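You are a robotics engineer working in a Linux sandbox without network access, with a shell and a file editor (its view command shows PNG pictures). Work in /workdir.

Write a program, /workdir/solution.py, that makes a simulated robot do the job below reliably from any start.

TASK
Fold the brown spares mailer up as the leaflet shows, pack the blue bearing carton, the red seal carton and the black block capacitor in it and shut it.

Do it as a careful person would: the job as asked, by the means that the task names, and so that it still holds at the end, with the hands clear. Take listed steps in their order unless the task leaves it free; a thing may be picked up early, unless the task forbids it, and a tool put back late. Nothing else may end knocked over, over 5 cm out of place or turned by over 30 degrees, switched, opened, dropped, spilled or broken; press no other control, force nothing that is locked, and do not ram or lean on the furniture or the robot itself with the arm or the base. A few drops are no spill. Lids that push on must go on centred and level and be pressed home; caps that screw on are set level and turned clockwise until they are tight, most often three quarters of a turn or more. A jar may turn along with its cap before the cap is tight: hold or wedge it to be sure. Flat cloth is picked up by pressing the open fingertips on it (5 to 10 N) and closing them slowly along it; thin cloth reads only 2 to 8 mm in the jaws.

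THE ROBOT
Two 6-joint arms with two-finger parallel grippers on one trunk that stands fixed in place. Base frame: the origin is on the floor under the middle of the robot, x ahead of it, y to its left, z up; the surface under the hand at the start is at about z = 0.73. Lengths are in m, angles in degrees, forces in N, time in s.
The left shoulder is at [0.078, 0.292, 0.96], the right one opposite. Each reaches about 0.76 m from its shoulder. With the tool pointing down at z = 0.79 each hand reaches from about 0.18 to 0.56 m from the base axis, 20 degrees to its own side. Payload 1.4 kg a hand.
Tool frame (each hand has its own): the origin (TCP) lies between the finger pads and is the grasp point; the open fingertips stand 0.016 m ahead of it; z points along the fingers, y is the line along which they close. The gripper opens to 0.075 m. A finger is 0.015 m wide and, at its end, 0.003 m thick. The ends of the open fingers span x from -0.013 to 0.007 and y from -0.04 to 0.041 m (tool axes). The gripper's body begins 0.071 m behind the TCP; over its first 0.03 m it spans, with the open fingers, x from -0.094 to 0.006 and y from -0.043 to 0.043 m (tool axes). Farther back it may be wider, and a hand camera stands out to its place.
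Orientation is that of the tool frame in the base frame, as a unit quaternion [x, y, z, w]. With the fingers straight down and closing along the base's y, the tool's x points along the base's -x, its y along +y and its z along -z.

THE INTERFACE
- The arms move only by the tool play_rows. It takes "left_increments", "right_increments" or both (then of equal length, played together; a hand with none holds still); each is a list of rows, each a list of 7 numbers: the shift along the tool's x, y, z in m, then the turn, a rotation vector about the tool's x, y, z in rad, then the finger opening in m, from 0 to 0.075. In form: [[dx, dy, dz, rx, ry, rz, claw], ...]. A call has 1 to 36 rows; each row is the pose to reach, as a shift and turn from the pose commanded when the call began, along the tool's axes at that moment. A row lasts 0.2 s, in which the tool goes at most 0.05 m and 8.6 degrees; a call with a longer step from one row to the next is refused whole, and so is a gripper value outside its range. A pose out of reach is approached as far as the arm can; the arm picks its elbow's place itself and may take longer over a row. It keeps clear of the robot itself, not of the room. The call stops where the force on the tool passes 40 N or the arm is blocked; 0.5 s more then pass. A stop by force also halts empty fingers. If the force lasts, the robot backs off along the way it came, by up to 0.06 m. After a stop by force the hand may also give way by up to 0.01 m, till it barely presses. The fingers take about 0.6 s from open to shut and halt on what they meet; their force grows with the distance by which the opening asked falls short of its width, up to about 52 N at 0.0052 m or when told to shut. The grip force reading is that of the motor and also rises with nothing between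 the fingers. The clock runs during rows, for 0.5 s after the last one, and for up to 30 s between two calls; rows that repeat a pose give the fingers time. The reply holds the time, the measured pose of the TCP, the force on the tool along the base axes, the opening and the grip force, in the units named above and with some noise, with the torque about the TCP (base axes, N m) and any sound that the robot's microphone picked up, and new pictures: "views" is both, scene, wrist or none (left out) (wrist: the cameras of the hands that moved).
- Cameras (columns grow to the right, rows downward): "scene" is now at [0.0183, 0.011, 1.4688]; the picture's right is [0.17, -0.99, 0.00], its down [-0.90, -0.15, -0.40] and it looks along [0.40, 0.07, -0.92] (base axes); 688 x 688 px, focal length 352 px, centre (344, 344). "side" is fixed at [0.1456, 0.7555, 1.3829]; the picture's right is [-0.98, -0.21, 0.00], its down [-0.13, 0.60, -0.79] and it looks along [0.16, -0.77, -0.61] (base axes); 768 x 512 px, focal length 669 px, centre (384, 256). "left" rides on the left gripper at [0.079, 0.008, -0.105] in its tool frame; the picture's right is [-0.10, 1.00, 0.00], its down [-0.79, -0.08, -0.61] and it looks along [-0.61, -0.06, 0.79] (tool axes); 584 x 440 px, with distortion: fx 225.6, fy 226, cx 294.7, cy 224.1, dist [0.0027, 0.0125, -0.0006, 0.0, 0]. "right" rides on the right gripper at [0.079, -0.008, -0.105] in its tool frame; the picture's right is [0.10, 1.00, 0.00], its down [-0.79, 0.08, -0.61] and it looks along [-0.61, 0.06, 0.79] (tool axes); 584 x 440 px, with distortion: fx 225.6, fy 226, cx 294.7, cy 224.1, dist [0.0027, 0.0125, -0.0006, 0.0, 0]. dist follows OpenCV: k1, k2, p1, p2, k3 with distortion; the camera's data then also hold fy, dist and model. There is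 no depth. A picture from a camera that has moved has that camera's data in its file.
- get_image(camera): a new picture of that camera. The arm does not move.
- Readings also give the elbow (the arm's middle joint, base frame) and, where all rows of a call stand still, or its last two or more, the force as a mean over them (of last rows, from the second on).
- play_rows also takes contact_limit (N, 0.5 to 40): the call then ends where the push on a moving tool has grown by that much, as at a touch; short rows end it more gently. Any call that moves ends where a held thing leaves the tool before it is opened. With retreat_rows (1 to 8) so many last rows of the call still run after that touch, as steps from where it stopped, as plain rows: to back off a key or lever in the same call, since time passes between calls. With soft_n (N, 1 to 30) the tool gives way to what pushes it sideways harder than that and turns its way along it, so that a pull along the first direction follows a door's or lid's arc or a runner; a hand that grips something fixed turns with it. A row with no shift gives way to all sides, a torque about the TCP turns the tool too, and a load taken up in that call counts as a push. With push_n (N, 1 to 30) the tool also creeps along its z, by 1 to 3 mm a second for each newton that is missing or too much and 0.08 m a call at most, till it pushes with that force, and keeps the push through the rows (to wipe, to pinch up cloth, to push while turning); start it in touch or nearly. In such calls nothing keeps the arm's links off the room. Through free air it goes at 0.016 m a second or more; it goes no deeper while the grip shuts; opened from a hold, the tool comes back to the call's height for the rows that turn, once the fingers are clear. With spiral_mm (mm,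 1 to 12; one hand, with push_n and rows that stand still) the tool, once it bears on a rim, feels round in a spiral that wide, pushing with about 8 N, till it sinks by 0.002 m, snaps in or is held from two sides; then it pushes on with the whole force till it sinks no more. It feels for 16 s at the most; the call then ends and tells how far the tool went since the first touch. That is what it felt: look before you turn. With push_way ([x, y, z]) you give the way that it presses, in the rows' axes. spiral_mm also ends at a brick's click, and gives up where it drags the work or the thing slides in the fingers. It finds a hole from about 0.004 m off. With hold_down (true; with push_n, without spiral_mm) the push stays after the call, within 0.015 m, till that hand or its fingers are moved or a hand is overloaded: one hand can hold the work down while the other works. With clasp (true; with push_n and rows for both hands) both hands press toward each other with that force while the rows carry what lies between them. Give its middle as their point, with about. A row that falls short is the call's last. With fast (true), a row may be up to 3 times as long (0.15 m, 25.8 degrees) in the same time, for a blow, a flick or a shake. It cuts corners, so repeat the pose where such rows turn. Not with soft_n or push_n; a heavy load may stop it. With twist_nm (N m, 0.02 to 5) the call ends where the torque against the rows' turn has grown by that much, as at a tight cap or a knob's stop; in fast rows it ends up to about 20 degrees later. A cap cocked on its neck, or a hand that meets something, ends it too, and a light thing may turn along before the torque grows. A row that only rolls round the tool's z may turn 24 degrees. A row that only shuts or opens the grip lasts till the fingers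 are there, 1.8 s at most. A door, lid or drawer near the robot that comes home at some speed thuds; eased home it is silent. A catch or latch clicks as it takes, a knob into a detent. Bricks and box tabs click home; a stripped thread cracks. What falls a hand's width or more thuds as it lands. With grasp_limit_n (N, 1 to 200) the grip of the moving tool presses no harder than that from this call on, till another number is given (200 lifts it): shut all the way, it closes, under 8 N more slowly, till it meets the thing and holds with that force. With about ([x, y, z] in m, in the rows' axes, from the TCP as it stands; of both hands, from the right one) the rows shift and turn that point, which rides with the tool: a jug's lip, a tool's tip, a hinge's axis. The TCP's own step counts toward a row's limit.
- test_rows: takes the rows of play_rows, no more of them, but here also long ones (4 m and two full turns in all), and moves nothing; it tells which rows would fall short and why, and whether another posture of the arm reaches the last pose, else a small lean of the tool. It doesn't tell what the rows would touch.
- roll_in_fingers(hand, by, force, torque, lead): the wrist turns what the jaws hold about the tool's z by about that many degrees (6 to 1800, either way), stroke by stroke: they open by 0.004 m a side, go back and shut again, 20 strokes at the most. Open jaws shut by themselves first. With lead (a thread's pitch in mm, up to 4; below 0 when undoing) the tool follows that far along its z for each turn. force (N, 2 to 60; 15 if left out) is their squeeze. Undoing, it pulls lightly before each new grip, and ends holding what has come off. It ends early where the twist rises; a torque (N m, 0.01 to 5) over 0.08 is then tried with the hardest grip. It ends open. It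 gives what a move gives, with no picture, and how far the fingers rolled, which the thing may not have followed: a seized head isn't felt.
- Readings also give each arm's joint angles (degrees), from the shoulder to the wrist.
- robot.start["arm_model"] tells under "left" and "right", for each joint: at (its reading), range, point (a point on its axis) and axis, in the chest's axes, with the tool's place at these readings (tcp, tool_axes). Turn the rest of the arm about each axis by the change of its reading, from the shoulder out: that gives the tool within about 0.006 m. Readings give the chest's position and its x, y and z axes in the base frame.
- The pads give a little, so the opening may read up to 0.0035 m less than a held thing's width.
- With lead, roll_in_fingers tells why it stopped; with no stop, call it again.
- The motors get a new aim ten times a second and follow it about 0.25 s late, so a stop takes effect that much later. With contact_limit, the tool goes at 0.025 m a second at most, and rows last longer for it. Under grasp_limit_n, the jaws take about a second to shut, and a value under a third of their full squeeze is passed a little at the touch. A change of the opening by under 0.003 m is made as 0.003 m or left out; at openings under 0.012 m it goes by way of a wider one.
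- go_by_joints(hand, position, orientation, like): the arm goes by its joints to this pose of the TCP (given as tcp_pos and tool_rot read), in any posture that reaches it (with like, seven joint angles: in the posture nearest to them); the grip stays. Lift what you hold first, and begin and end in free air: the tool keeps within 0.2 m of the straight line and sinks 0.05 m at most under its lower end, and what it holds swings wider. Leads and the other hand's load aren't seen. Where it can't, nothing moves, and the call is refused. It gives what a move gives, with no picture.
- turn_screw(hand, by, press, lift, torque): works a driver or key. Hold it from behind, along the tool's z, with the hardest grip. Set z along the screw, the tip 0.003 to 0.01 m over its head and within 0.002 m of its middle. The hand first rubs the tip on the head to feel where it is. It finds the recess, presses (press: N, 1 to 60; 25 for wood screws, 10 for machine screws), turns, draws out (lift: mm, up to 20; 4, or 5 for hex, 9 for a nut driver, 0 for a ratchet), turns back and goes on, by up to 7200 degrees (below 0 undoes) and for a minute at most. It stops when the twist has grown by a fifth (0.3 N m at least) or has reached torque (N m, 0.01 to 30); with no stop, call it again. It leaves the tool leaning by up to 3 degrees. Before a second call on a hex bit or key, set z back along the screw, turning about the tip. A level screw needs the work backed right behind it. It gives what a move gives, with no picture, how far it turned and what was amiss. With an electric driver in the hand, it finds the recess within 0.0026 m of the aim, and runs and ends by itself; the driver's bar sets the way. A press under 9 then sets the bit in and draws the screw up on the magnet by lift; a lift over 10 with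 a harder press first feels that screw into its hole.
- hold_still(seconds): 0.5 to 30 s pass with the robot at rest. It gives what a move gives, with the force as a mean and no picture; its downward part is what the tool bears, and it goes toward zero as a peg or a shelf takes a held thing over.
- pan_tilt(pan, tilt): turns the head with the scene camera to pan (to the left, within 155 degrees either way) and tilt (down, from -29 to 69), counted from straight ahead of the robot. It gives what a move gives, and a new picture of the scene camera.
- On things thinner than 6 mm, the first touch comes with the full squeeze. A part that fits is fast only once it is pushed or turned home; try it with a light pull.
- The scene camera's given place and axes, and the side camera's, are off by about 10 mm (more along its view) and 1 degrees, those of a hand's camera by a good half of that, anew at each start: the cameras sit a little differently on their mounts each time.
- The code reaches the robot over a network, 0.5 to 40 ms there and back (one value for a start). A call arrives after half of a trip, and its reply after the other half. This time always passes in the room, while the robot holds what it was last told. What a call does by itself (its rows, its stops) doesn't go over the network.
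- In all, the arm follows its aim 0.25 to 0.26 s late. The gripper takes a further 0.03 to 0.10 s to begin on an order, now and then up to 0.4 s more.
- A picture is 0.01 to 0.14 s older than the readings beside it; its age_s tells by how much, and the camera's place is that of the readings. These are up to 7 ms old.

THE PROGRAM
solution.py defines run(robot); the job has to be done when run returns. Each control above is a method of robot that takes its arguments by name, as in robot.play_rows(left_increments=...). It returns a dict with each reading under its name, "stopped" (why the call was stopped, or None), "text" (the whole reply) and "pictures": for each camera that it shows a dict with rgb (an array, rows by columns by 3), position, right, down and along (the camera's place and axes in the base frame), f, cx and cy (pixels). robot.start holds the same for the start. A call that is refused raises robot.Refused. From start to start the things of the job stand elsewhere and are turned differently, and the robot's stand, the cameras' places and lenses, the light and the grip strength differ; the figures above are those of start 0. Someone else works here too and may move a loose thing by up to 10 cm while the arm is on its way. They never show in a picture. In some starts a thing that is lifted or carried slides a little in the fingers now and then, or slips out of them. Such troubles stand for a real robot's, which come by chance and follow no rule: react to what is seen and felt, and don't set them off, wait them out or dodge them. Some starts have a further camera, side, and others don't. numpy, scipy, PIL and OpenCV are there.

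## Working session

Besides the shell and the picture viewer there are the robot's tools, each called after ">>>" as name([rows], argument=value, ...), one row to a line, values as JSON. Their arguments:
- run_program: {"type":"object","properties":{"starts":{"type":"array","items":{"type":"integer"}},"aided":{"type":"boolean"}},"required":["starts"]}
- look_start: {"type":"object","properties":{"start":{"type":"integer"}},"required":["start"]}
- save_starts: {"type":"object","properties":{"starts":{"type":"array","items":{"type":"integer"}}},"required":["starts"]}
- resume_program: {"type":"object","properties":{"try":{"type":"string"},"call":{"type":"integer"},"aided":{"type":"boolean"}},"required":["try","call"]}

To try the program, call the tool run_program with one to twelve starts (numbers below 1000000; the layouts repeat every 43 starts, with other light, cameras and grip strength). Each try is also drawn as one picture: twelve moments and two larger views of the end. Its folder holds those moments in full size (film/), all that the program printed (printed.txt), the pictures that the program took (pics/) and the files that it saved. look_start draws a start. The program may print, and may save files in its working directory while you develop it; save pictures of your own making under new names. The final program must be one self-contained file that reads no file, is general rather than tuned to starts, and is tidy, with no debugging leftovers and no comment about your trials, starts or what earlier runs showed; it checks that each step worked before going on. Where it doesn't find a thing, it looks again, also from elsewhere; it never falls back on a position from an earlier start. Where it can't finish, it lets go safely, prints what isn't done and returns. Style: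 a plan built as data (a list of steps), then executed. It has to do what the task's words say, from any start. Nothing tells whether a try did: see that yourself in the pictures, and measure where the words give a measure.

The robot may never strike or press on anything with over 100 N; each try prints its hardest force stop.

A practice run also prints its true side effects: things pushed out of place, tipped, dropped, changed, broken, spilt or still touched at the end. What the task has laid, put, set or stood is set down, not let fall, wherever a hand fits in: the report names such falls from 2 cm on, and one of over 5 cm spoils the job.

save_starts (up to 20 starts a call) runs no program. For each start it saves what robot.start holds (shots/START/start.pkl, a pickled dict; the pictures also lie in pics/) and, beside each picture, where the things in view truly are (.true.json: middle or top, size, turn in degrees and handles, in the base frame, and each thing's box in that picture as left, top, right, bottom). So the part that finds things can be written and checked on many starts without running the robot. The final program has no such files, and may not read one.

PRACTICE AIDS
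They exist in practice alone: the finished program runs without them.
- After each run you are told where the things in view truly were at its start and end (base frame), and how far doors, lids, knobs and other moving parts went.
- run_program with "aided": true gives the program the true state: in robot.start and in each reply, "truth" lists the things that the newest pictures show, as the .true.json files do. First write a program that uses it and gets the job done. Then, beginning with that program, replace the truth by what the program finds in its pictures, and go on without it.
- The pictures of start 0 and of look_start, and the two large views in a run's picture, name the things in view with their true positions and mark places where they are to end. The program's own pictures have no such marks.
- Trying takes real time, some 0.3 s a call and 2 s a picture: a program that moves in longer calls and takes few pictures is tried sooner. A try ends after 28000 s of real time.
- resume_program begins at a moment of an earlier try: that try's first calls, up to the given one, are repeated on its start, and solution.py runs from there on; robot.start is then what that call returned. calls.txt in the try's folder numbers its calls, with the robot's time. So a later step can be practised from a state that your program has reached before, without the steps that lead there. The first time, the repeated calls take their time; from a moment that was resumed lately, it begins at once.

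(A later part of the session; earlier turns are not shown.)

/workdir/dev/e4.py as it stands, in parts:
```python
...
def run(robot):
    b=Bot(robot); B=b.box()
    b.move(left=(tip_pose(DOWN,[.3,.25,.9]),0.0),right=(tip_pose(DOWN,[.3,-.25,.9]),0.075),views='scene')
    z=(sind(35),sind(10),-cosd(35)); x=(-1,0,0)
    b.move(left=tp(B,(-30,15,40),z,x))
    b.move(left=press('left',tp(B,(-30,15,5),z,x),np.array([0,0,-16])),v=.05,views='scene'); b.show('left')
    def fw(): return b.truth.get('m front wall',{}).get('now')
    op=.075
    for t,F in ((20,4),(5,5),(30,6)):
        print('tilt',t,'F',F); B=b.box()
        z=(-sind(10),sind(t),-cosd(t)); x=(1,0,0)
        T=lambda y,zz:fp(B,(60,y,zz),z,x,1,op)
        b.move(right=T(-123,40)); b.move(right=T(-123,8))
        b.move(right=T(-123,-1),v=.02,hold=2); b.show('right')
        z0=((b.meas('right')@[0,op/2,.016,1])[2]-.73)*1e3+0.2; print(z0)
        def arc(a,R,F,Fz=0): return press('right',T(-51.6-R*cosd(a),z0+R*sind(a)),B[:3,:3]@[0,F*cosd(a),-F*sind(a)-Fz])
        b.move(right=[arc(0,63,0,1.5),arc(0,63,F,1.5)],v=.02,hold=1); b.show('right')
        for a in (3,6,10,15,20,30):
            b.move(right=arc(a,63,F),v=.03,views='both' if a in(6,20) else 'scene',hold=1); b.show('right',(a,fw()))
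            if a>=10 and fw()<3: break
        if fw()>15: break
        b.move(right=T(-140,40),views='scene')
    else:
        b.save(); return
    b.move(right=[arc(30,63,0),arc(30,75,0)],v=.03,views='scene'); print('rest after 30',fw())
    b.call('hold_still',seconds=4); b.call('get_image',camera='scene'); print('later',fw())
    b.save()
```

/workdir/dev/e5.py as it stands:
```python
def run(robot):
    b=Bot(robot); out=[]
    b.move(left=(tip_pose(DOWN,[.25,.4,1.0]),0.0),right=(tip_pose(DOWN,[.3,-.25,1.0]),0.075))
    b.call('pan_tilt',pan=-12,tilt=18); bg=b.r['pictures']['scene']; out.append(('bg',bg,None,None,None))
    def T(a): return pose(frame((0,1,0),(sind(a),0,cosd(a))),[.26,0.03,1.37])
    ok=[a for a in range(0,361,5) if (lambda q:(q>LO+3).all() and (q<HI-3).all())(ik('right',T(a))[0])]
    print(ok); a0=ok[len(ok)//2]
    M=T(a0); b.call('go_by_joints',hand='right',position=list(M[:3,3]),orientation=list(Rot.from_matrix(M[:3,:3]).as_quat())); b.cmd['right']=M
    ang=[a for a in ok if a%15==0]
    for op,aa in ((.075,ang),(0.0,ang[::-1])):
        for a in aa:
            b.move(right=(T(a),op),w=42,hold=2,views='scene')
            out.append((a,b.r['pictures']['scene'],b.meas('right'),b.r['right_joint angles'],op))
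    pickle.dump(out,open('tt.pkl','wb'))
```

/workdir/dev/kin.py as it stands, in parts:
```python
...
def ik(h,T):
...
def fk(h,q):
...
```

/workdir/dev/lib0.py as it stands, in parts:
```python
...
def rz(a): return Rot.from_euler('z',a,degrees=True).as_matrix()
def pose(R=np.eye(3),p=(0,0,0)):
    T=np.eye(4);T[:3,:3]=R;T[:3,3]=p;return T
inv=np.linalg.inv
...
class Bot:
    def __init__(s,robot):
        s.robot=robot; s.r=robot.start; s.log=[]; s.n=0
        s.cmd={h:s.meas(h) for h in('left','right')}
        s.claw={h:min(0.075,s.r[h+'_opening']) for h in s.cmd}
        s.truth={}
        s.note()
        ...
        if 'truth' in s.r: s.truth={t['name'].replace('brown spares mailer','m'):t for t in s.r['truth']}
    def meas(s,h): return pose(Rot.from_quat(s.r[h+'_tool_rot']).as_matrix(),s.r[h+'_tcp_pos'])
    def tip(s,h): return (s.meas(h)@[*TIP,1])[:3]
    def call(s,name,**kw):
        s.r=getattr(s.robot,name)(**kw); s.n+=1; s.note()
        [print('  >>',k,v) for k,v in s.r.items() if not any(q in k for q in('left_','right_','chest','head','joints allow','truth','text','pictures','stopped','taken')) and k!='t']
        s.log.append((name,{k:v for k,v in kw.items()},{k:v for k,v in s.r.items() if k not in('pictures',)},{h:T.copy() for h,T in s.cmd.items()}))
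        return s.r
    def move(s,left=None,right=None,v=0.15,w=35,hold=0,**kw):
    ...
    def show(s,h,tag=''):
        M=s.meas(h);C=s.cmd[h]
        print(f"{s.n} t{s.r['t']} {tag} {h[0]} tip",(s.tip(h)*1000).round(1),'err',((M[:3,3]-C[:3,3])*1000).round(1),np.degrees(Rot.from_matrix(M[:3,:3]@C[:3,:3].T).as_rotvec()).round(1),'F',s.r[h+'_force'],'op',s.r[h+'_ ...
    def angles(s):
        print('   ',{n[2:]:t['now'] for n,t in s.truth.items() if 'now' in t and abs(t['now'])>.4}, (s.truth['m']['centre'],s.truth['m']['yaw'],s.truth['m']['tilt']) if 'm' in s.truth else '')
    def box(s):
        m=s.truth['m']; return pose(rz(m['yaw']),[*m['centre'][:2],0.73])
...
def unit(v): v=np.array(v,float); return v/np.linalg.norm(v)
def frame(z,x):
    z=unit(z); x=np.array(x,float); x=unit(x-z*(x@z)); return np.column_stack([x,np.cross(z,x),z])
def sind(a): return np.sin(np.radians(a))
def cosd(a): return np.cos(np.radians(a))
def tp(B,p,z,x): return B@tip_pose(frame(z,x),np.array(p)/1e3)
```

View /tmp/v/a.png

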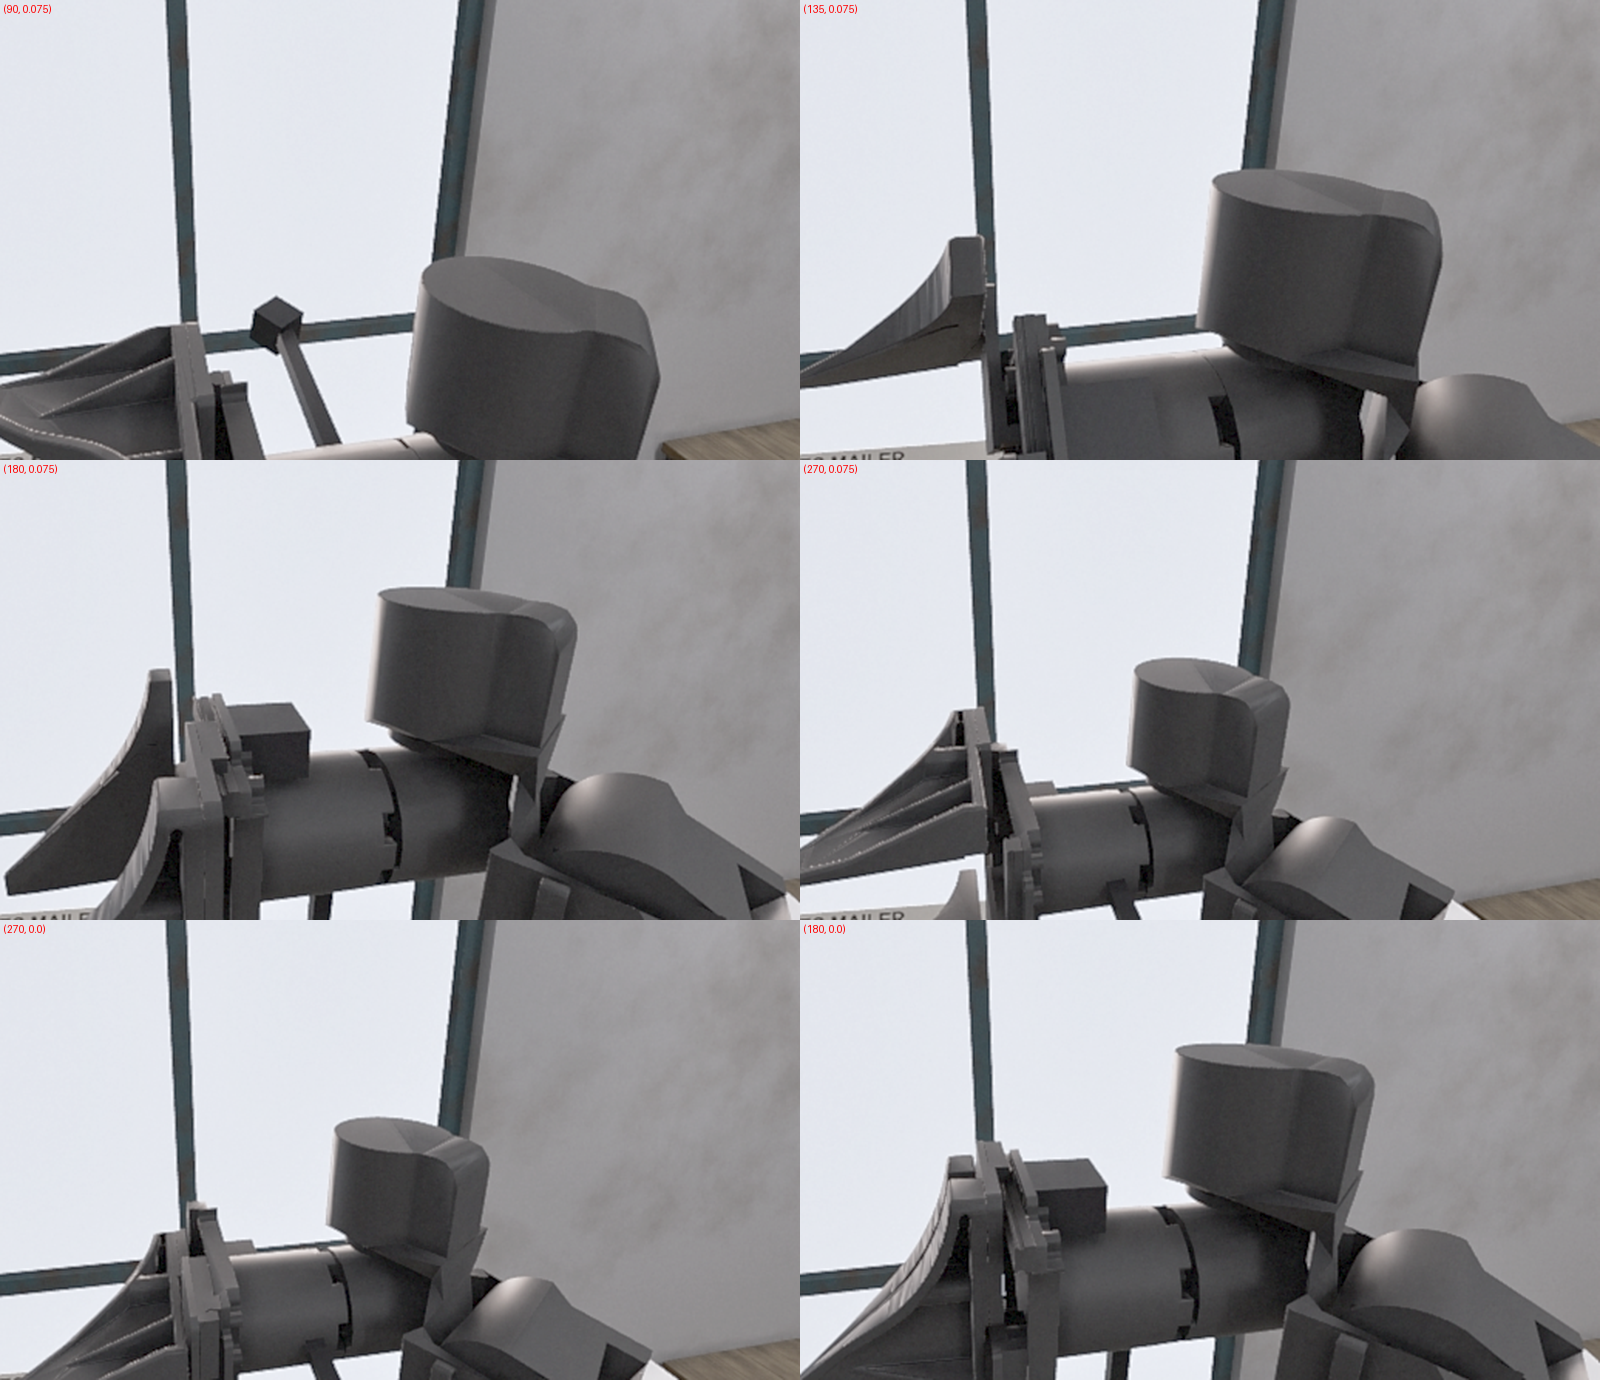

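```bash
cd /workdir && cat > /tmp/rect.py <<'EOF'
import pickle,numpy as np,cv2
exec(open('/workdir/dev/lib0.py').read())
o=pickle.load(open('/workdir/runs/014_start0/tt.pkl','rb'))
def proj(pic,P):
    d=P-np.array(pic['position']); z=d@np.array(pic['along'])
    return np.stack([d@np.array(pic['right'])/z*pic['f']+pic['cx'],d@np.array(pic['down'])/z*pic['f']+pic['cy']],-1)
for i,x in enumerate(o[1:],1): print(i,x[0],x[4],(inv(x[2])@[*x[1]['position'],1])[:3].round(3))
def rect(i,plane,val,S=4):
    a,pic,T,q,op=o[i]
    zz=np.arange(30,-170,-1/S); uu=np.arange(-110,110,1/S)
    Z,U=np.meshgrid(zz,uu)
    P=np.stack([U,0*U+val,Z] if plane=='y' else [0*U+val,U,Z],-1)/1e3
    P=P@T[:3,:3].T+T[:3,3]; uv=proj(pic,P).astype('f4')
    im=cv2.remap(pic['rgb'],uv[...,0],uv[...,1],cv2.INTER_CUBIC); im=((im/255.)**.55*255).astype('uint8').copy()
    for z in range(20,-170,-20):
        c=int((30-z)*S); im[:,c]=(im[:,c]*.5+[127,0,0]); cv2.putText(im,str(z),(c,12),0,.4,(255,0,0))
    for u in range(-100,110,20):
        r=int((u+110)*S); im[r]=(im[r]*.5+[127,0,0]); cv2.putText(im,str(u),(0,r),0,.4,(255,0,0))
    return im
import sys
ims=[rect(*a) for a in eval(sys.argv[1])]
cv2.imwrite('/tmp/v/a.png',np.vstack([np.hstack(ims[k:k+2]) for k in range(0,len(ims),2)])[...,::-1])
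EOF
python /tmp/rect.py "[(22,'y',0),(28,'x',-10),(16,'x',0),(15,'x',0)]"
```

```text
1 75 0.075 [-0.149 -0.222 -0.052]
2 90 0.075 [-0.198 -0.177 -0.053]
3 105 0.075 [-0.238 -0.12  -0.054]
4 120 0.075 [-0.261 -0.054 -0.052]
5 135 0.075 [-0.267  0.016 -0.053]
6 150 0.075 [-0.253  0.085 -0.053]
7 165 0.075 [-0.223  0.147 -0.054]
8 180 0.075 [-0.178  0.201 -0.051]
9 195 0.075 [-0.119  0.239 -0.053]
10 210 0.075 [-0.053  0.261 -0.053]
11 225 0.075 [ 0.017  0.267 -0.053]
12 240 0.075 [ 0.086  0.253 -0.053]
13 255 0.075 [ 0.147  0.223 -0.054]
14 270 0.075 [ 0.201  0.176 -0.052]
15 285 0.075 [ 0.239  0.119 -0.053]
16 285 0.0 [ 0.239  0.119 -0.052]
17 270 0.0 [ 0.201  0.177 -0.053]
18 255 0.0 [ 0.15   0.223 -0.052]
19 240 0.0 [ 0.087  0.253 -0.051]
20 225 0.0 [ 0.017  0.267 -0.051]
21 210 0.0 [-0.052  0.261 -0.051]
22 195 0.0 [-0.116  0.24  -0.053]
23 180 0.0 [-0.176  0.201 -0.053]
24 165 0.0 [-0.222  0.15  -0.051]
25 150 0.0 [-0.253  0.085 -0.051]
26 135 0.0 [-0.267  0.018 -0.051]
27 120 0.0 [-0.262 -0.052 -0.051]
28 105 0.0 [-0.241 -0.117 -0.051]
29 90 0.0 [-0.202 -0.177 -0.054]
30 75 0.0 [-0.149 -0.222 -0.054]
```

View /tmp/v/a.png

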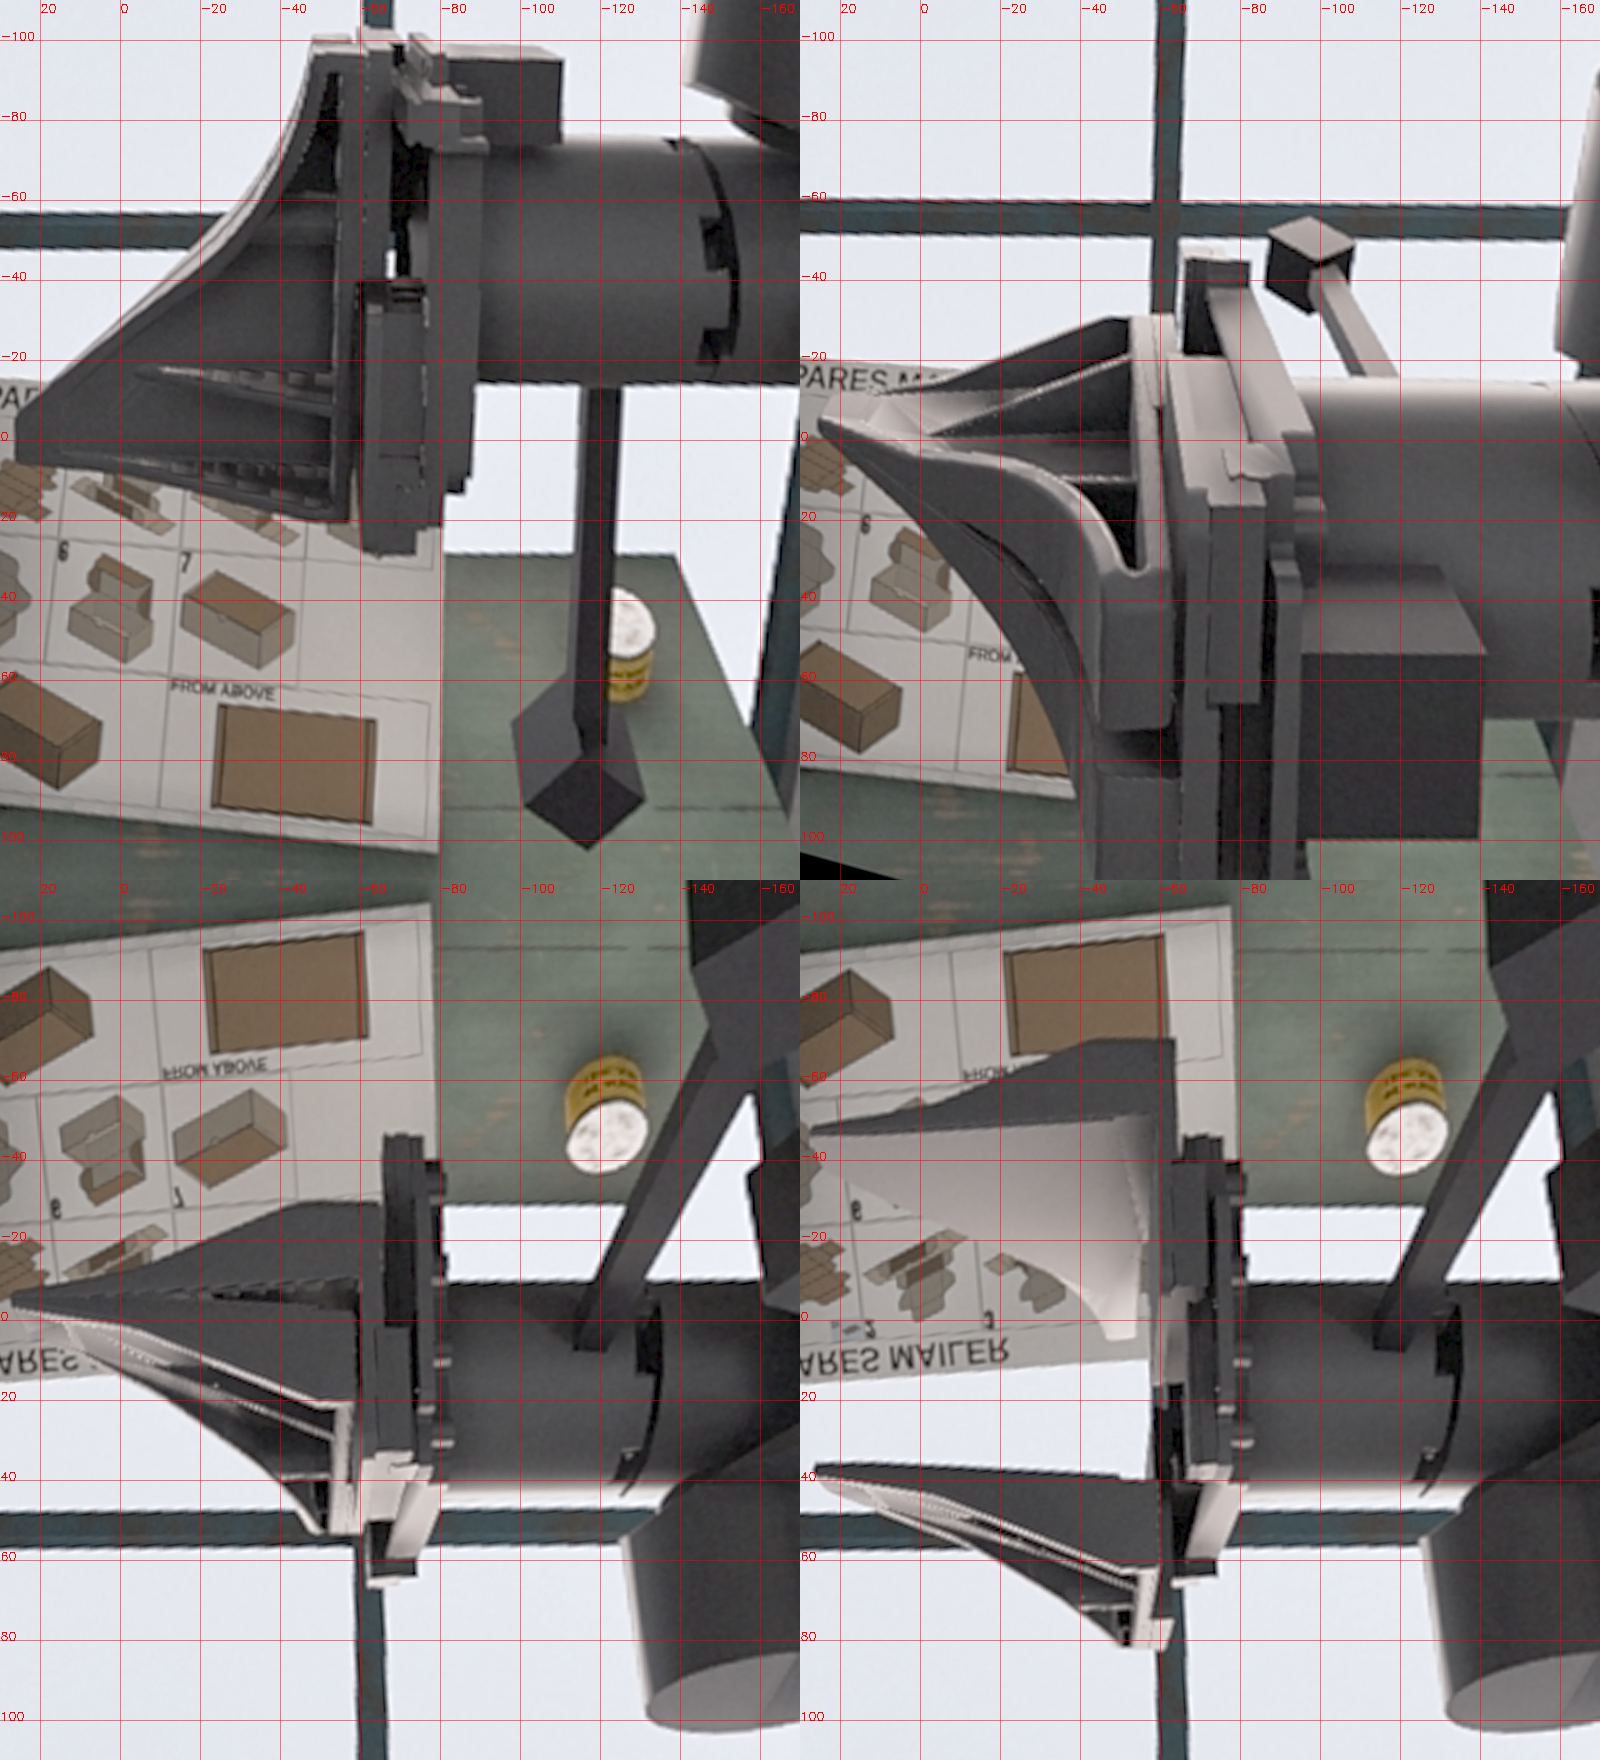

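```bash
cd /workdir && cat > tools/geo.py <<'EOF'
"""offline clearance model: convex pieces of the arms, the beam and the mailer"""
import numpy as np, mujoco, cv2
from scipy.spatial import ConvexHull
exec(open('/workdir/dev/lib0.py').read()); exec(open('/workdir/dev/kin.py').read())
def boxv(x,y,z): return np.array([(a,b,c) for a in x for b in y for c in z],float)
def cyl(ax,c,r,lo,hi,n=14):
    t=np.linspace(0,2*np.pi,n,endpoint=False); P=[]
    for h in(lo,hi):
        for a in t:
            p=[c[0]+r*np.cos(a),c[1]+r*np.sin(a)]; p.insert(ax,h); P.append(p)
    return np.array(P)
def slab(rows): return np.array([(x,y,z) for z,x0,x1,t in rows for x in(x0,x1) for y in(0,t)],float)
FING=[slab([(16,-7,6.5,3),(0,-17,7,5),(-10,-27,7,7)]),slab([(-10,-27,7,7),(-30,-46,7,15),(-42,-60,7,20)]),slab([(-42,-60,7,20),(-52,-77,7,24)]),slab([(-52,-77,7,24),(-58,-96,7,25),(-71,-96,7,25)])]
HAND={'plate':boxv((-97,10),(-50,50),(-90,-71)),'body':cyl(2,(-44,0),31,-200,-90),'bump':boxv((-96,-70),(-16,16),(-121,-90)),'stalk':boxv((-15,80),(-10,10),(-134,-122)),'cam':boxv((66,103),(-22,22),(-140,-102))}
# link4 frame: origin W, z=u, y=n, x=a5(-x is where the motor sticks out)
L4={'m5':np.vstack([cyl(0,(0,0),32,-92,-36),boxv((-92,-36),(-32,32),(-50,-49))]),'m4':np.vstack([cyl(1,(0,-74),36,-38,38),boxv((-40,30),(-38,38),(-45,-44))])}
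ARM={'fore':cyl(2,(0,0),42,-20,230)}
def frames(h,T,op):
    q=ik(h,T)[0]; _,P,A=fk(h,q); n=A[1]; u=unit(P[4]-P[3]); f=unit(P[3]-P[2]); g=unit(P[2]-P[1])
    out={}
    for k,v in HAND.items(): out[k]=(v,T)
    for s in(1,-1):
        for i,v in enumerate(FING): out[f'f{"pm"[s<0]}{i}']=(v*[1,s,1],T@pose(p=(0,s*op/2,0)))
    F=pose(np.column_stack([np.cross(n,u),n,u]),P[4])
    for k,v in L4.items(): out[k]=(v,F)
    out['fore']=(ARM['fore'],pose(np.column_stack([np.cross(n,f),n,f]),P[2]))
    out['upper']=(cyl(2,(0,0),45,0,290),pose(np.column_stack([np.cross(n,g),n,g]),P[1]))
    return out
BEAM=(boxv((-60,165),(-450,450),(800,890)),np.eye(4))
def plate(pts): return np.array([(x,y,z) for x,y in pts for z in(-1.5,1.5)],float)
def hinge(p,ax,a): 
    R=Rot.from_rotvec(np.radians(a)*np.array(ax,float)).as_matrix(); p=np.array(p)/1e3; return pose(R,p-R@p)
def mailer(B,A={}):
    g=lambda k:A.get(k,0); O=B@pose(p=(0,0,.0015)); out={}
    rect=lambda x0,x1,y0,y1:plate([(x0,y0),(x1,y0),(x1,y1),(x0,y1)])
    out['base']=(rect(-93.3,93.3,-51.6,51.6),O)
    for w,sy in(('f',-1),('b',1)):
        W=O@hinge((0,sy*51.6,0),(sy,0,0),g(w)); out[w]=(rect(-90,90,sy*51.6,sy*114.5),W)
        for k,sx in(('l',-1),('r',1)):
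            out['e'+w+k]=(plate([(sx*x,sy*y) for x,y in((90,54),(137,55),(137,97),(112,110),(90,111))]),W@hinge((sx*90,0,0),(0,-sx,0),g('e'+w+k)))
    L=W@hinge((0,114.5,0),(1,0,0),g('lid')); out['lid']=(rect(-82.2,82.2,114.5,214),L)
    out['tuck']=(plate([(sx*x,y) for sx in(1,-1) for x,y in((77.5,214),(77.5,248),(71,263.5),(55.5,270))]),L@hinge((0,214,0),(1,0,0),g('tuck')))
    for k,sx in(('l',-1),('r',1)):
        out['w'+k]=(plate([(sx*x,y) for x,y in((82.2,116),(103,123),(122,138),(136,159),(136,187),(82.2,207))]),L@hinge((sx*82.2,0,0),(0,-sx,0),g('w'+k)))
        S=O@hinge((sx*93.3,0,0),(0,-sx,0),g('o'+k)); out['o'+k]=(rect(sx*93.3,sx*156.3,-51.6,51.6),S)
        S=S@hinge((sx*156.3,0,0),(0,-sx,0),g('t'+k)); out['t'+k]=(rect(sx*156.3,sx*163.1,-49,49),S)
        S=S@hinge((sx*163.1,0,0),(0,-sx,0),g('i'+k)); out['i'+k]=(plate([(sx*163.1,-48),(sx*224,-45.5),(sx*224,45.5),(sx*163.1,48)]),S)
    return out
_M={}
def scene(parts):
    key=tuple(parts)
    if key not in _M:
        a=''.join(f'<mesh name="m{i}" vertex="{" ".join(map(str,(v/1e3).ravel()))}"/>' for i,(v,_) in enumerate(parts.values()))
        b=''.join(f'<body mocap="true"><geom type="mesh" mesh="m{i}"/></body>' for i in range(len(parts)))
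        m=mujoco.MjModel.from_xml_string(f'<mujoco><asset>{a}</asset><worldbody>{b}</worldbody></mujoco>'); _M[key]=(m,mujoco.MjData(m))
    m,d=_M[key]
    for i,(_,T) in enumerate(parts.values()): d.mocap_pos[i]=T[:3,3]; d.mocap_quat[i]=np.roll(Rot.from_matrix(T[:3,:3]).as_quat(),1)
    mujoco.mj_kinematics(m,d); return m,d
def world(L=None,R=None,B=None,A={}):
    parts={'beam':BEAM}
    for h,x in(('left',L),('right',R)):
        if x is not None: parts.update({h[0].upper()+'.'+k:v for k,v in frames(h,*x).items()})
    if B is not None: parts.update({'M.'+k:v for k,v in mailer(B,A).items()})
    return parts
def gaps(parts,lim=.03):
    m,d=scene(parts); N=list(parts); out={}
    C=d.geom_xpos; rb=m.geom_rbound
    for i,a in enumerate(N):
        if a[:2] not in('L.','R.'): continue
        v,T=parts[a]; zmin=((v/1e3)@T[2,:3]+T[2,3]).min()-.73
        if zmin<lim and not a.endswith('0'): out[(a,'table')]=zmin
        for j,b in enumerate(N):
            if b[:2]==a[:2] or (b[:2]=='L.') or (b=='beam' and a.endswith('upper')): continue
            if np.linalg.norm(C[i]-C[j])>rb[i]+rb[j]+lim: continue
            x=mujoco.mj_geomDistance(m,d,i,j,lim,None)
            if x<lim: out[(a,b)]=x
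    return out
def report(parts,lim=.012):
    g=gaps(parts,lim); best={}
    for (a,b),x in g.items():
        k=(a[0],b if b[0] not in 'LR' else b[0])
        if k not in best or x<best[k][0]: best[k]=(x,a,b)
    return ' '.join(f'{a}|{b}:{x*1e3:.0f}' for x,a,b in sorted(best.values()))
def proj(pic,P):
    d=P-np.array(pic['position']); z=d@np.array(pic['along'])
    return np.stack([d@np.array(pic['right'])/z*pic['f']+pic['cx'],d@np.array(pic['down'])/z*pic['f']+pic['cy']],-1)
def overlay(pic,parts,S=2,gam=.6):
    im=cv2.resize(((pic['rgb']/255.)**gam*255).astype('uint8'),None,fx=S,fy=S,interpolation=cv2.INTER_CUBIC)
    for k,(v,T) in parts.items():
        P=(v/1e3)@T[:3,:3].T+T[:3,3]
        if ((P-pic['position'])@np.array(pic['along'])).min()<.01: continue
        uv=(proj(pic,P)+.0)*S; cv2.polylines(im,[cv2.convexHull(uv.astype('i4'))],True,(255,0,0) if k[0]!='M' else (0,255,255),1)
    return im
def draw(parts,eye,at,size=(600,500),f=1400):
    a=unit(np.array(at)-eye); r=unit(np.cross(a,[0,0,1.]) if abs(a[2])<.999 else [0,-1,0]); dn=np.cross(a,r)
    pic=dict(position=np.array(eye,float),along=a,right=r,down=dn,f=f,cx=size[0]/2,cy=size[1]/2)
    im=np.full((size[1],size[0],3),235,'uint8'); zb=np.zeros(size[::-1]); X,Y=np.meshgrid(np.arange(size[0]),np.arange(size[1]))
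    ray=np.stack([(X-pic['cx'])/f,(Y-pic['cy'])/f],-1)@np.array([r,dn])+a
    for k,(v,T) in parts.items():
        P=(v/1e3)@T[:3,:3].T+T[:3,3]
        if ((P-eye)@a).min()<.02: continue
        H=ConvexHull(P); uv=proj(pic,P); col=np.array({'M':(215,165,100),'L':(110,150,230),'R':(110,200,120)}.get(k[0],(120,120,120)))
        for s,e in zip(H.simplices,H.equations):
            dd=e[:3]@eye+e[3]
            if dd<=0: continue
            mk=np.zeros(size[::-1],'uint8'); cv2.fillConvexPoly(mk,np.round(uv[s]).astype('i4'),1); yy,xx=np.nonzero(mk)
            iz=-(ray[yy,xx]@e[:3])/dd; iz=np.minimum(iz,1/((P[s]-eye)@a).min()); ok=iz>zb[yy,xx]; zb[yy[ok],xx[ok]]=iz[ok]
            im[yy[ok],xx[ok]]=col*(.55+.45*abs(e[:3]@unit([.3,.5,.8])))
    return im
def save(ims,cols,fn='/tmp/v/a.png'):
    ims=list(ims); ims+=[ims[0]*0]*(-len(ims)%cols)
    cv2.imwrite(fn,np.vstack([np.hstack(ims[k:k+cols]) for k in range(0,len(ims),cols)])[...,::-1])
EOF
cat > /tmp/t.py <<'EOF'
exec(open('/workdir/tools/geo.py').read())
ims=[]
for s in (1,3,7):
    st=pickle.load(open(f'/workdir/shots/{s}/start.pkl','rb'))
    M=lambda h:(pose(Rot.from_quat(st[h+'_tool_rot']).as_matrix(),st[h+'_tcp_pos']),.075)
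    ims.append(overlay(st['pictures']['side'],world(M('left'),M('right')),S=1))
log,_,_=pickle.load(open('/workdir/runs/013_start29/log.pkl','rb'))
for i in (3,4,5):
    st=log[i][2]; M=lambda h:(pose(Rot.from_quat(st[h+'_tool_rot']).as_matrix(),st[h+'_tcp_pos']),st[h+'_opening'])
    W=world(M('left'),M('right'),pose(rz(-89),(.42,0,.73))); print(report(W))
ims.append(draw(W,np.array([1.3,-.5,1.3]),[.38,0,.82],(768,512),1300))
save(ims,2)
EOF
python /tmp/t.py
```

```text
L.fm0|M.base:-9
L.fm0|M.base:-8 L.plate|R.fm3:-7 R.fp0|M.f:10
L.plate|R.fm3:-10 L.fm0|M.base:-4 R.fp0|M.f:7
```

View /tmp/v/a.png

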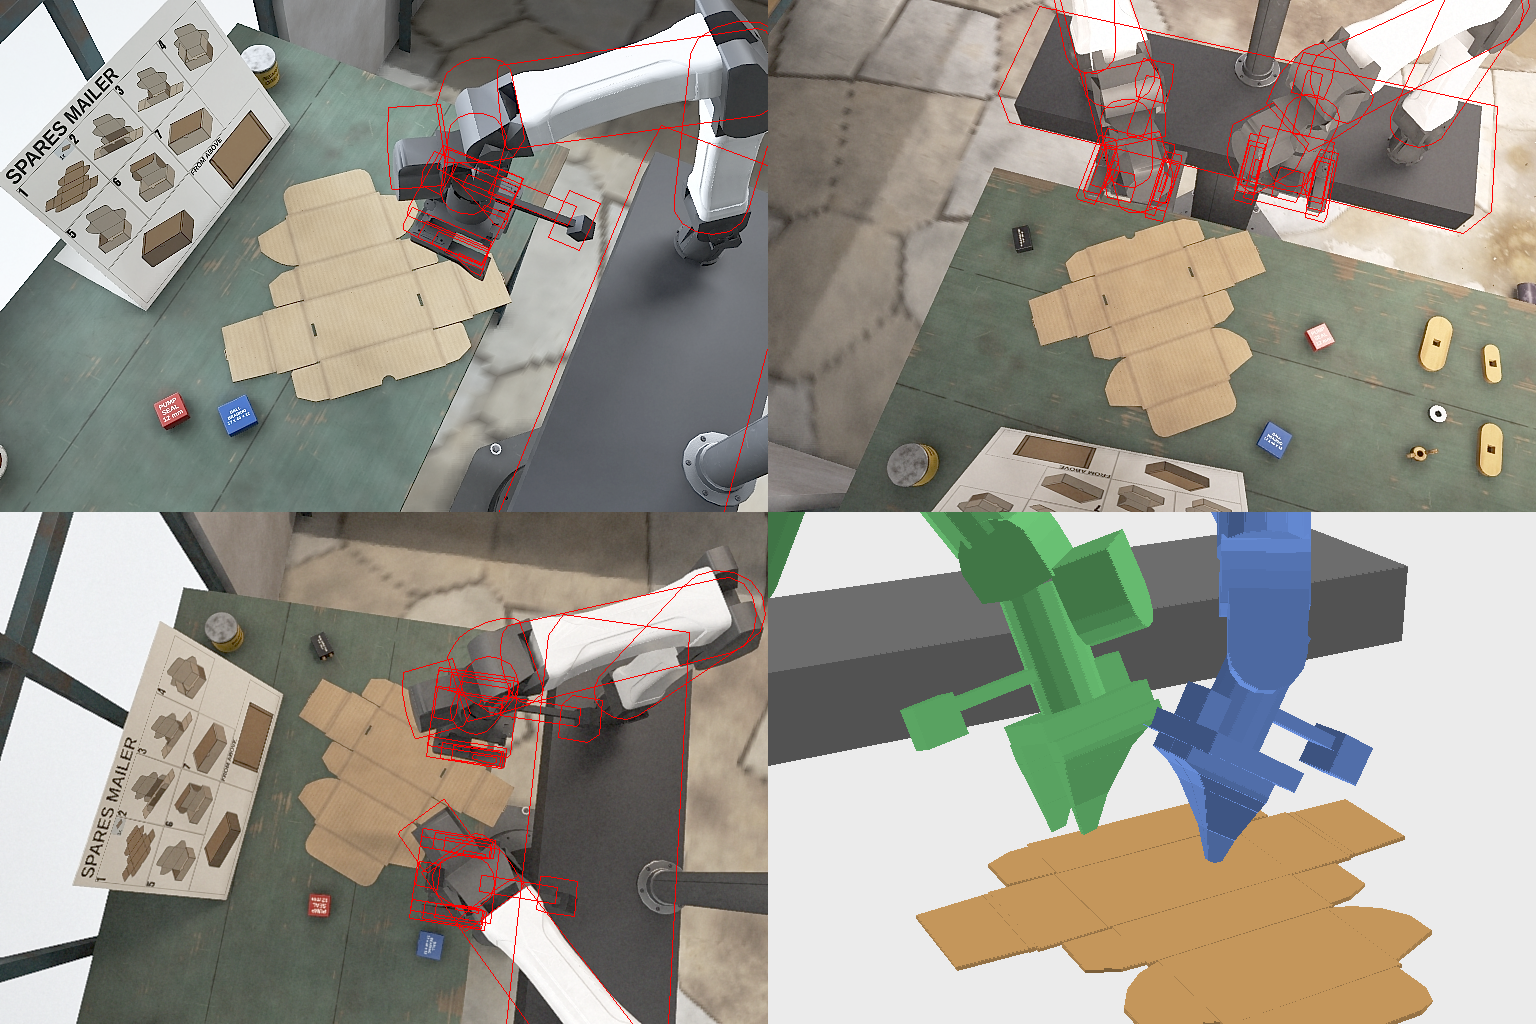

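```bash
cd /workdir && python - <<'EOF'
exec(open('/workdir/tools/geo.py').read())
st=pickle.load(open('shots/0/start.pkl','rb')); pic=st['pictures']['scene']
def back(pic,uv,z):
    r=np.array(pic['along'])+np.array(pic['right'])*(uv[0]-pic['cx'])/pic['f']+np.array(pic['down'])*(uv[1]-pic['cy'])/pic['f']
    return pic['position']+r*(z-pic['position'][2])/r[2]
for z in (.87,.89): print([back(pic,uv,z).round(3) for uv in((58,515),(640,631),(618,452),(130,395),(300,412),(500,440))])
st=pickle.load(open('shots/3/start.pkl','rb')); pic=st['pictures']['side']
for z in (.87,.89): print([back(pic,uv,z).round(3) for uv in((247,105),(707,205),(713,104))])
for z in (.80,.82,.84): print([back(pic,uv,z).round(3) for uv in((254,124),(697,228))])
EOF
python - <<'EOF'
s=open('/workdir/dev/lib0.py').read()
s=s.replace("'text','pictures','stopped','taken'","'text','pictures','stopped','taken','stops so'")
open('/workdir/dev/lib0.py','w').write(s)
EOF
cat > /tmp/t.py <<'EOF'
exec(open('/workdir/tools/geo.py').read())
def fp(B,p,z,x,side,op):
    R=frame(z,x); return B@pose(R,np.array(p)/1e3-R@np.array([0,side*op/2,0.016]))
B=pose(rz(-89),(.42,0,.73))
L=tp(B,(-35,5,4),(sind(40),0,-cosd(40)),(0,-1,0)); print(ik('left',L))
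for t in (5,20,30):
  for a in (0,30,60):
    R=fp(B,(60,-51.6-63*cosd(a),1+63*sind(a)),(-sind(10),sind(t),-cosd(t)),(1,0,0),1,.075)
    print(t,a,ik('right',R)[0].round(),report(world((L,0),(R,.075),B,{'f':a}),.03))
for a in (45,60,90,110,130):
    R=tp(B,(60,-51.6-50*cosd(a)-4*sind(a),50*sind(a)-4*cosd(a)),(-sind(10),sind(35),-cosd(35)),(1,0,0))
    print(a,ik('right',R)[0].round(),report(world((L,0),(R,0),B,{'f':a}),.03))
EOF
python /tmp/t.py
```

```text
[array([-0.079,  0.439,  0.87 ]), array([-0.077, -0.417,  0.87 ]), array([ 0.163, -0.42 ,  0.87 ]), array([0.118, 0.408, 0.87 ]), array([0.14 , 0.108, 0.87 ]), array([ 0.15 , -0.229,  0.87 ])]
[array([-0.075,  0.425,  0.89 ]), array([-0.074, -0.402,  0.89 ]), array([ 0.158, -0.406,  0.89 ]), array([0.115, 0.395, 0.89 ]), array([0.135, 0.105, 0.89 ]), array([ 0.146, -0.221,  0.89 ])]
[array([ 0.167, -0.421,  0.87 ]), array([0.146, 0.432, 0.87 ]), array([-0.077,  0.43 ,  0.87 ])]
[array([ 0.18 , -0.411,  0.89 ]), array([0.159, 0.422, 0.89 ]), array([-0.058,  0.42 ,  0.89 ])]
[array([ 0.161, -0.425,  0.8  ]), array([0.153, 0.452, 0.8  ])]
[array([ 0.173, -0.416,  0.82 ]), array([0.165, 0.442, 0.82 ])]
[array([ 0.185, -0.407,  0.84 ]), array([0.178, 0.433, 0.84 ])]
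(array([19.8776, 52.6816, 95.1839, 15.4861, 53.0882, 26.4688]), np.float64(0.39142881550852704))
5 0 [ 43.  36. 113.  21.  86. -48.] L.fp0|M.base:-1 R.fp0|M.f:0 R.fm0|M.base:3 L.fp1|table:19 R.fp0|M.efr:23 L.fp1|M.b:23 R.fp1|table:25 R.fm0|M.or:27 L.fp1|M.ebl:30
5 30 [ 42.  33. 110.  27.  86. -49.] L.fp0|M.base:-1 R.fp0|M.f:-1 L.fp1|table:19 R.fp0|M.efr:23 L.fp1|M.b:23 L.fp1|M.ebl:30
5 60 [ 40.  33. 103.  34.  85. -51.] R.fp0|M.f:-1 L.fp0|M.base:-1 L.fp1|table:19 L.fp1|M.b:23 R.fp0|M.efr:23 L.fp1|M.ebl:30
20 0 [ 49.  30. 126.   3.  98. -45.] L.fp0|M.base:-1 R.fp0|M.f:-0 L.fp1|table:19 R.fp1|table:22 R.fm0|M.base:23 R.fp0|M.efr:23 L.fp1|M.b:23 L.fp1|M.ebl:30
20 30 [ 48.  25. 124.  10.  97. -46.] L.fp0|M.base:-1 R.fp0|M.f:-1 L.fp1|table:19 L.fp1|M.b:23 R.fp0|M.efr:23 L.fp1|M.ebl:30
20 60 [ 45.  24. 118.  16.  96. -49.] R.fp0|M.f:-1 L.fp0|M.base:-1 L.fp1|table:19 L.fp1|M.b:23 R.fp0|M.efr:24 L.fp1|M.ebl:30
30 0 [ 53.  28. 134.  -9. 107. -44.] L.fp0|M.base:-1 R.fp0|M.f:-0 R.fp1|table:19 L.fp1|table:19 R.fp0|M.efr:23 L.fp1|M.b:23 L.fp1|M.ebl:30
30 30 [ 52.  23. 132.  -2. 106. -45.] R.fp0|M.f:-1 L.fp0|M.base:-1 L.fp1|table:19 L.fp1|M.b:23 R.fp0|M.efr:24 L.fp1|M.ebl:30
30 60 [ 49.  21. 127.   4. 105. -48.] R.fp0|M.f:-1 L.fp0|M.base:-1 L.fp1|table:19 L.fp1|M.b:23 R.fp0|M.efr:24 L.fp1|M.ebl:30
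45 [ 57.  26. 138. -13. 112. -43.] R.fm0|M.f:-4 L.fp0|M.base:-1 L.fp1|table:19 R.fm0|M.efr:21 L.fp1|M.b:23 L.fp1|M.ebl:30
60 [ 55.  24. 136. -11. 111. -45.] L.fp0|M.base:-1 R.fm0|M.f:-1 L.fp1|table:19 R.fm0|M.efr:21 L.fp1|M.b:23 L.fp1|M.ebl:30
90 [ 52.  25. 133.  -9. 109. -48.] L.fp0|M.base:-1 R.fm0|M.f:-1 L.fp1|table:19 R.fm0|M.efr:22 L.fp1|M.b:23 L.cam|M.efl:27 L.fp1|M.ebl:30
110 [ 49.  27. 130.  -9. 108. -50.] L.fp0|M.base:-1 R.fm0|M.f:-1 L.fp1|table:19 R.fm0|M.efr:23 L.fp1|M.b:23 L.plate|M.efl:25 L.plate|M.f:25 L.fp1|M.ebl:30
130 [ 47.  30. 128. -10. 107. -52.] L.fp0|M.base:-1 R.fm0|M.f:-0 L.fp3|M.f:8 L.plate|M.efl:10 L.fp1|table:19 R.fm0|M.efr:23 L.fp1|M.b:23 L.fp1|M.ebl:30
```

```bash
cd /workdir && sed -i 's/boxv((-60,165),(-450,450),(800,890))/boxv((-80,155),(-430,430),(795,880))/' tools/geo.py && python - <<'EOF'
s=open('dev/e4.py').read()
s=s.replace("z=(sind(35),sind(10),-cosd(35)); x=(-1,0,0)","z=(sind(40),0,-cosd(40)); x=(0,-1,0)").replace("(-30,15,40)","(-35,5,40)").replace("(-30,15,5)","(-35,5,9)").replace("[0,0,-16]","[0,0,-14]")
s=s.replace("""print('later',fw())
""","""print('later',fw())
    b.move(right=(arc(30,100,0),0.0)); B=b.box()
    z=(-sind(10),sind(38),-cosd(38)); x=(1,0,0)
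    U=lambda a,d=0:tp(B,(60,-51.6-50*cosd(a)-(4+d)*sind(a),1.5+50*sind(a)-(4+d)*cosd(a)),z,x)
    if fw()>12:
        b.move(right=[tp(B,(60,-135,30),z,x),tp(B,(60,-130,6),z,x),tp(B,(60,-105,6),z,x),U(25)],v=.05,views='both'); print('under',fw())
        a0=25
        for a in (45,60,90,110,130):
            b.move(right=[U(c) for c in np.linspace(a0,a,5)[1:]],v=.05,hold=2,views='both'); b.show('right',(a,fw()))
            for d in (10,20):
                b.move(right=U(a-d),v=.05,hold=1,views='scene'); b.show('right',(a-d,fw()))
            a0=max(a-45,15); b.move(right=[U(c) for c in np.linspace(a-20,a0,4)[1:]],v=.05,views='scene'); b.show('right',(a0,fw()))
        b.call('hold_still',seconds=10); b.call('get_image',camera='scene'); print('later',fw()); b.angles()
""")
open('dev/e4.py','w').write(s)
EOF
cat dev/lib0.py dev/kin.py dev/e4.py > solution.py
```

```text
(no output)
```

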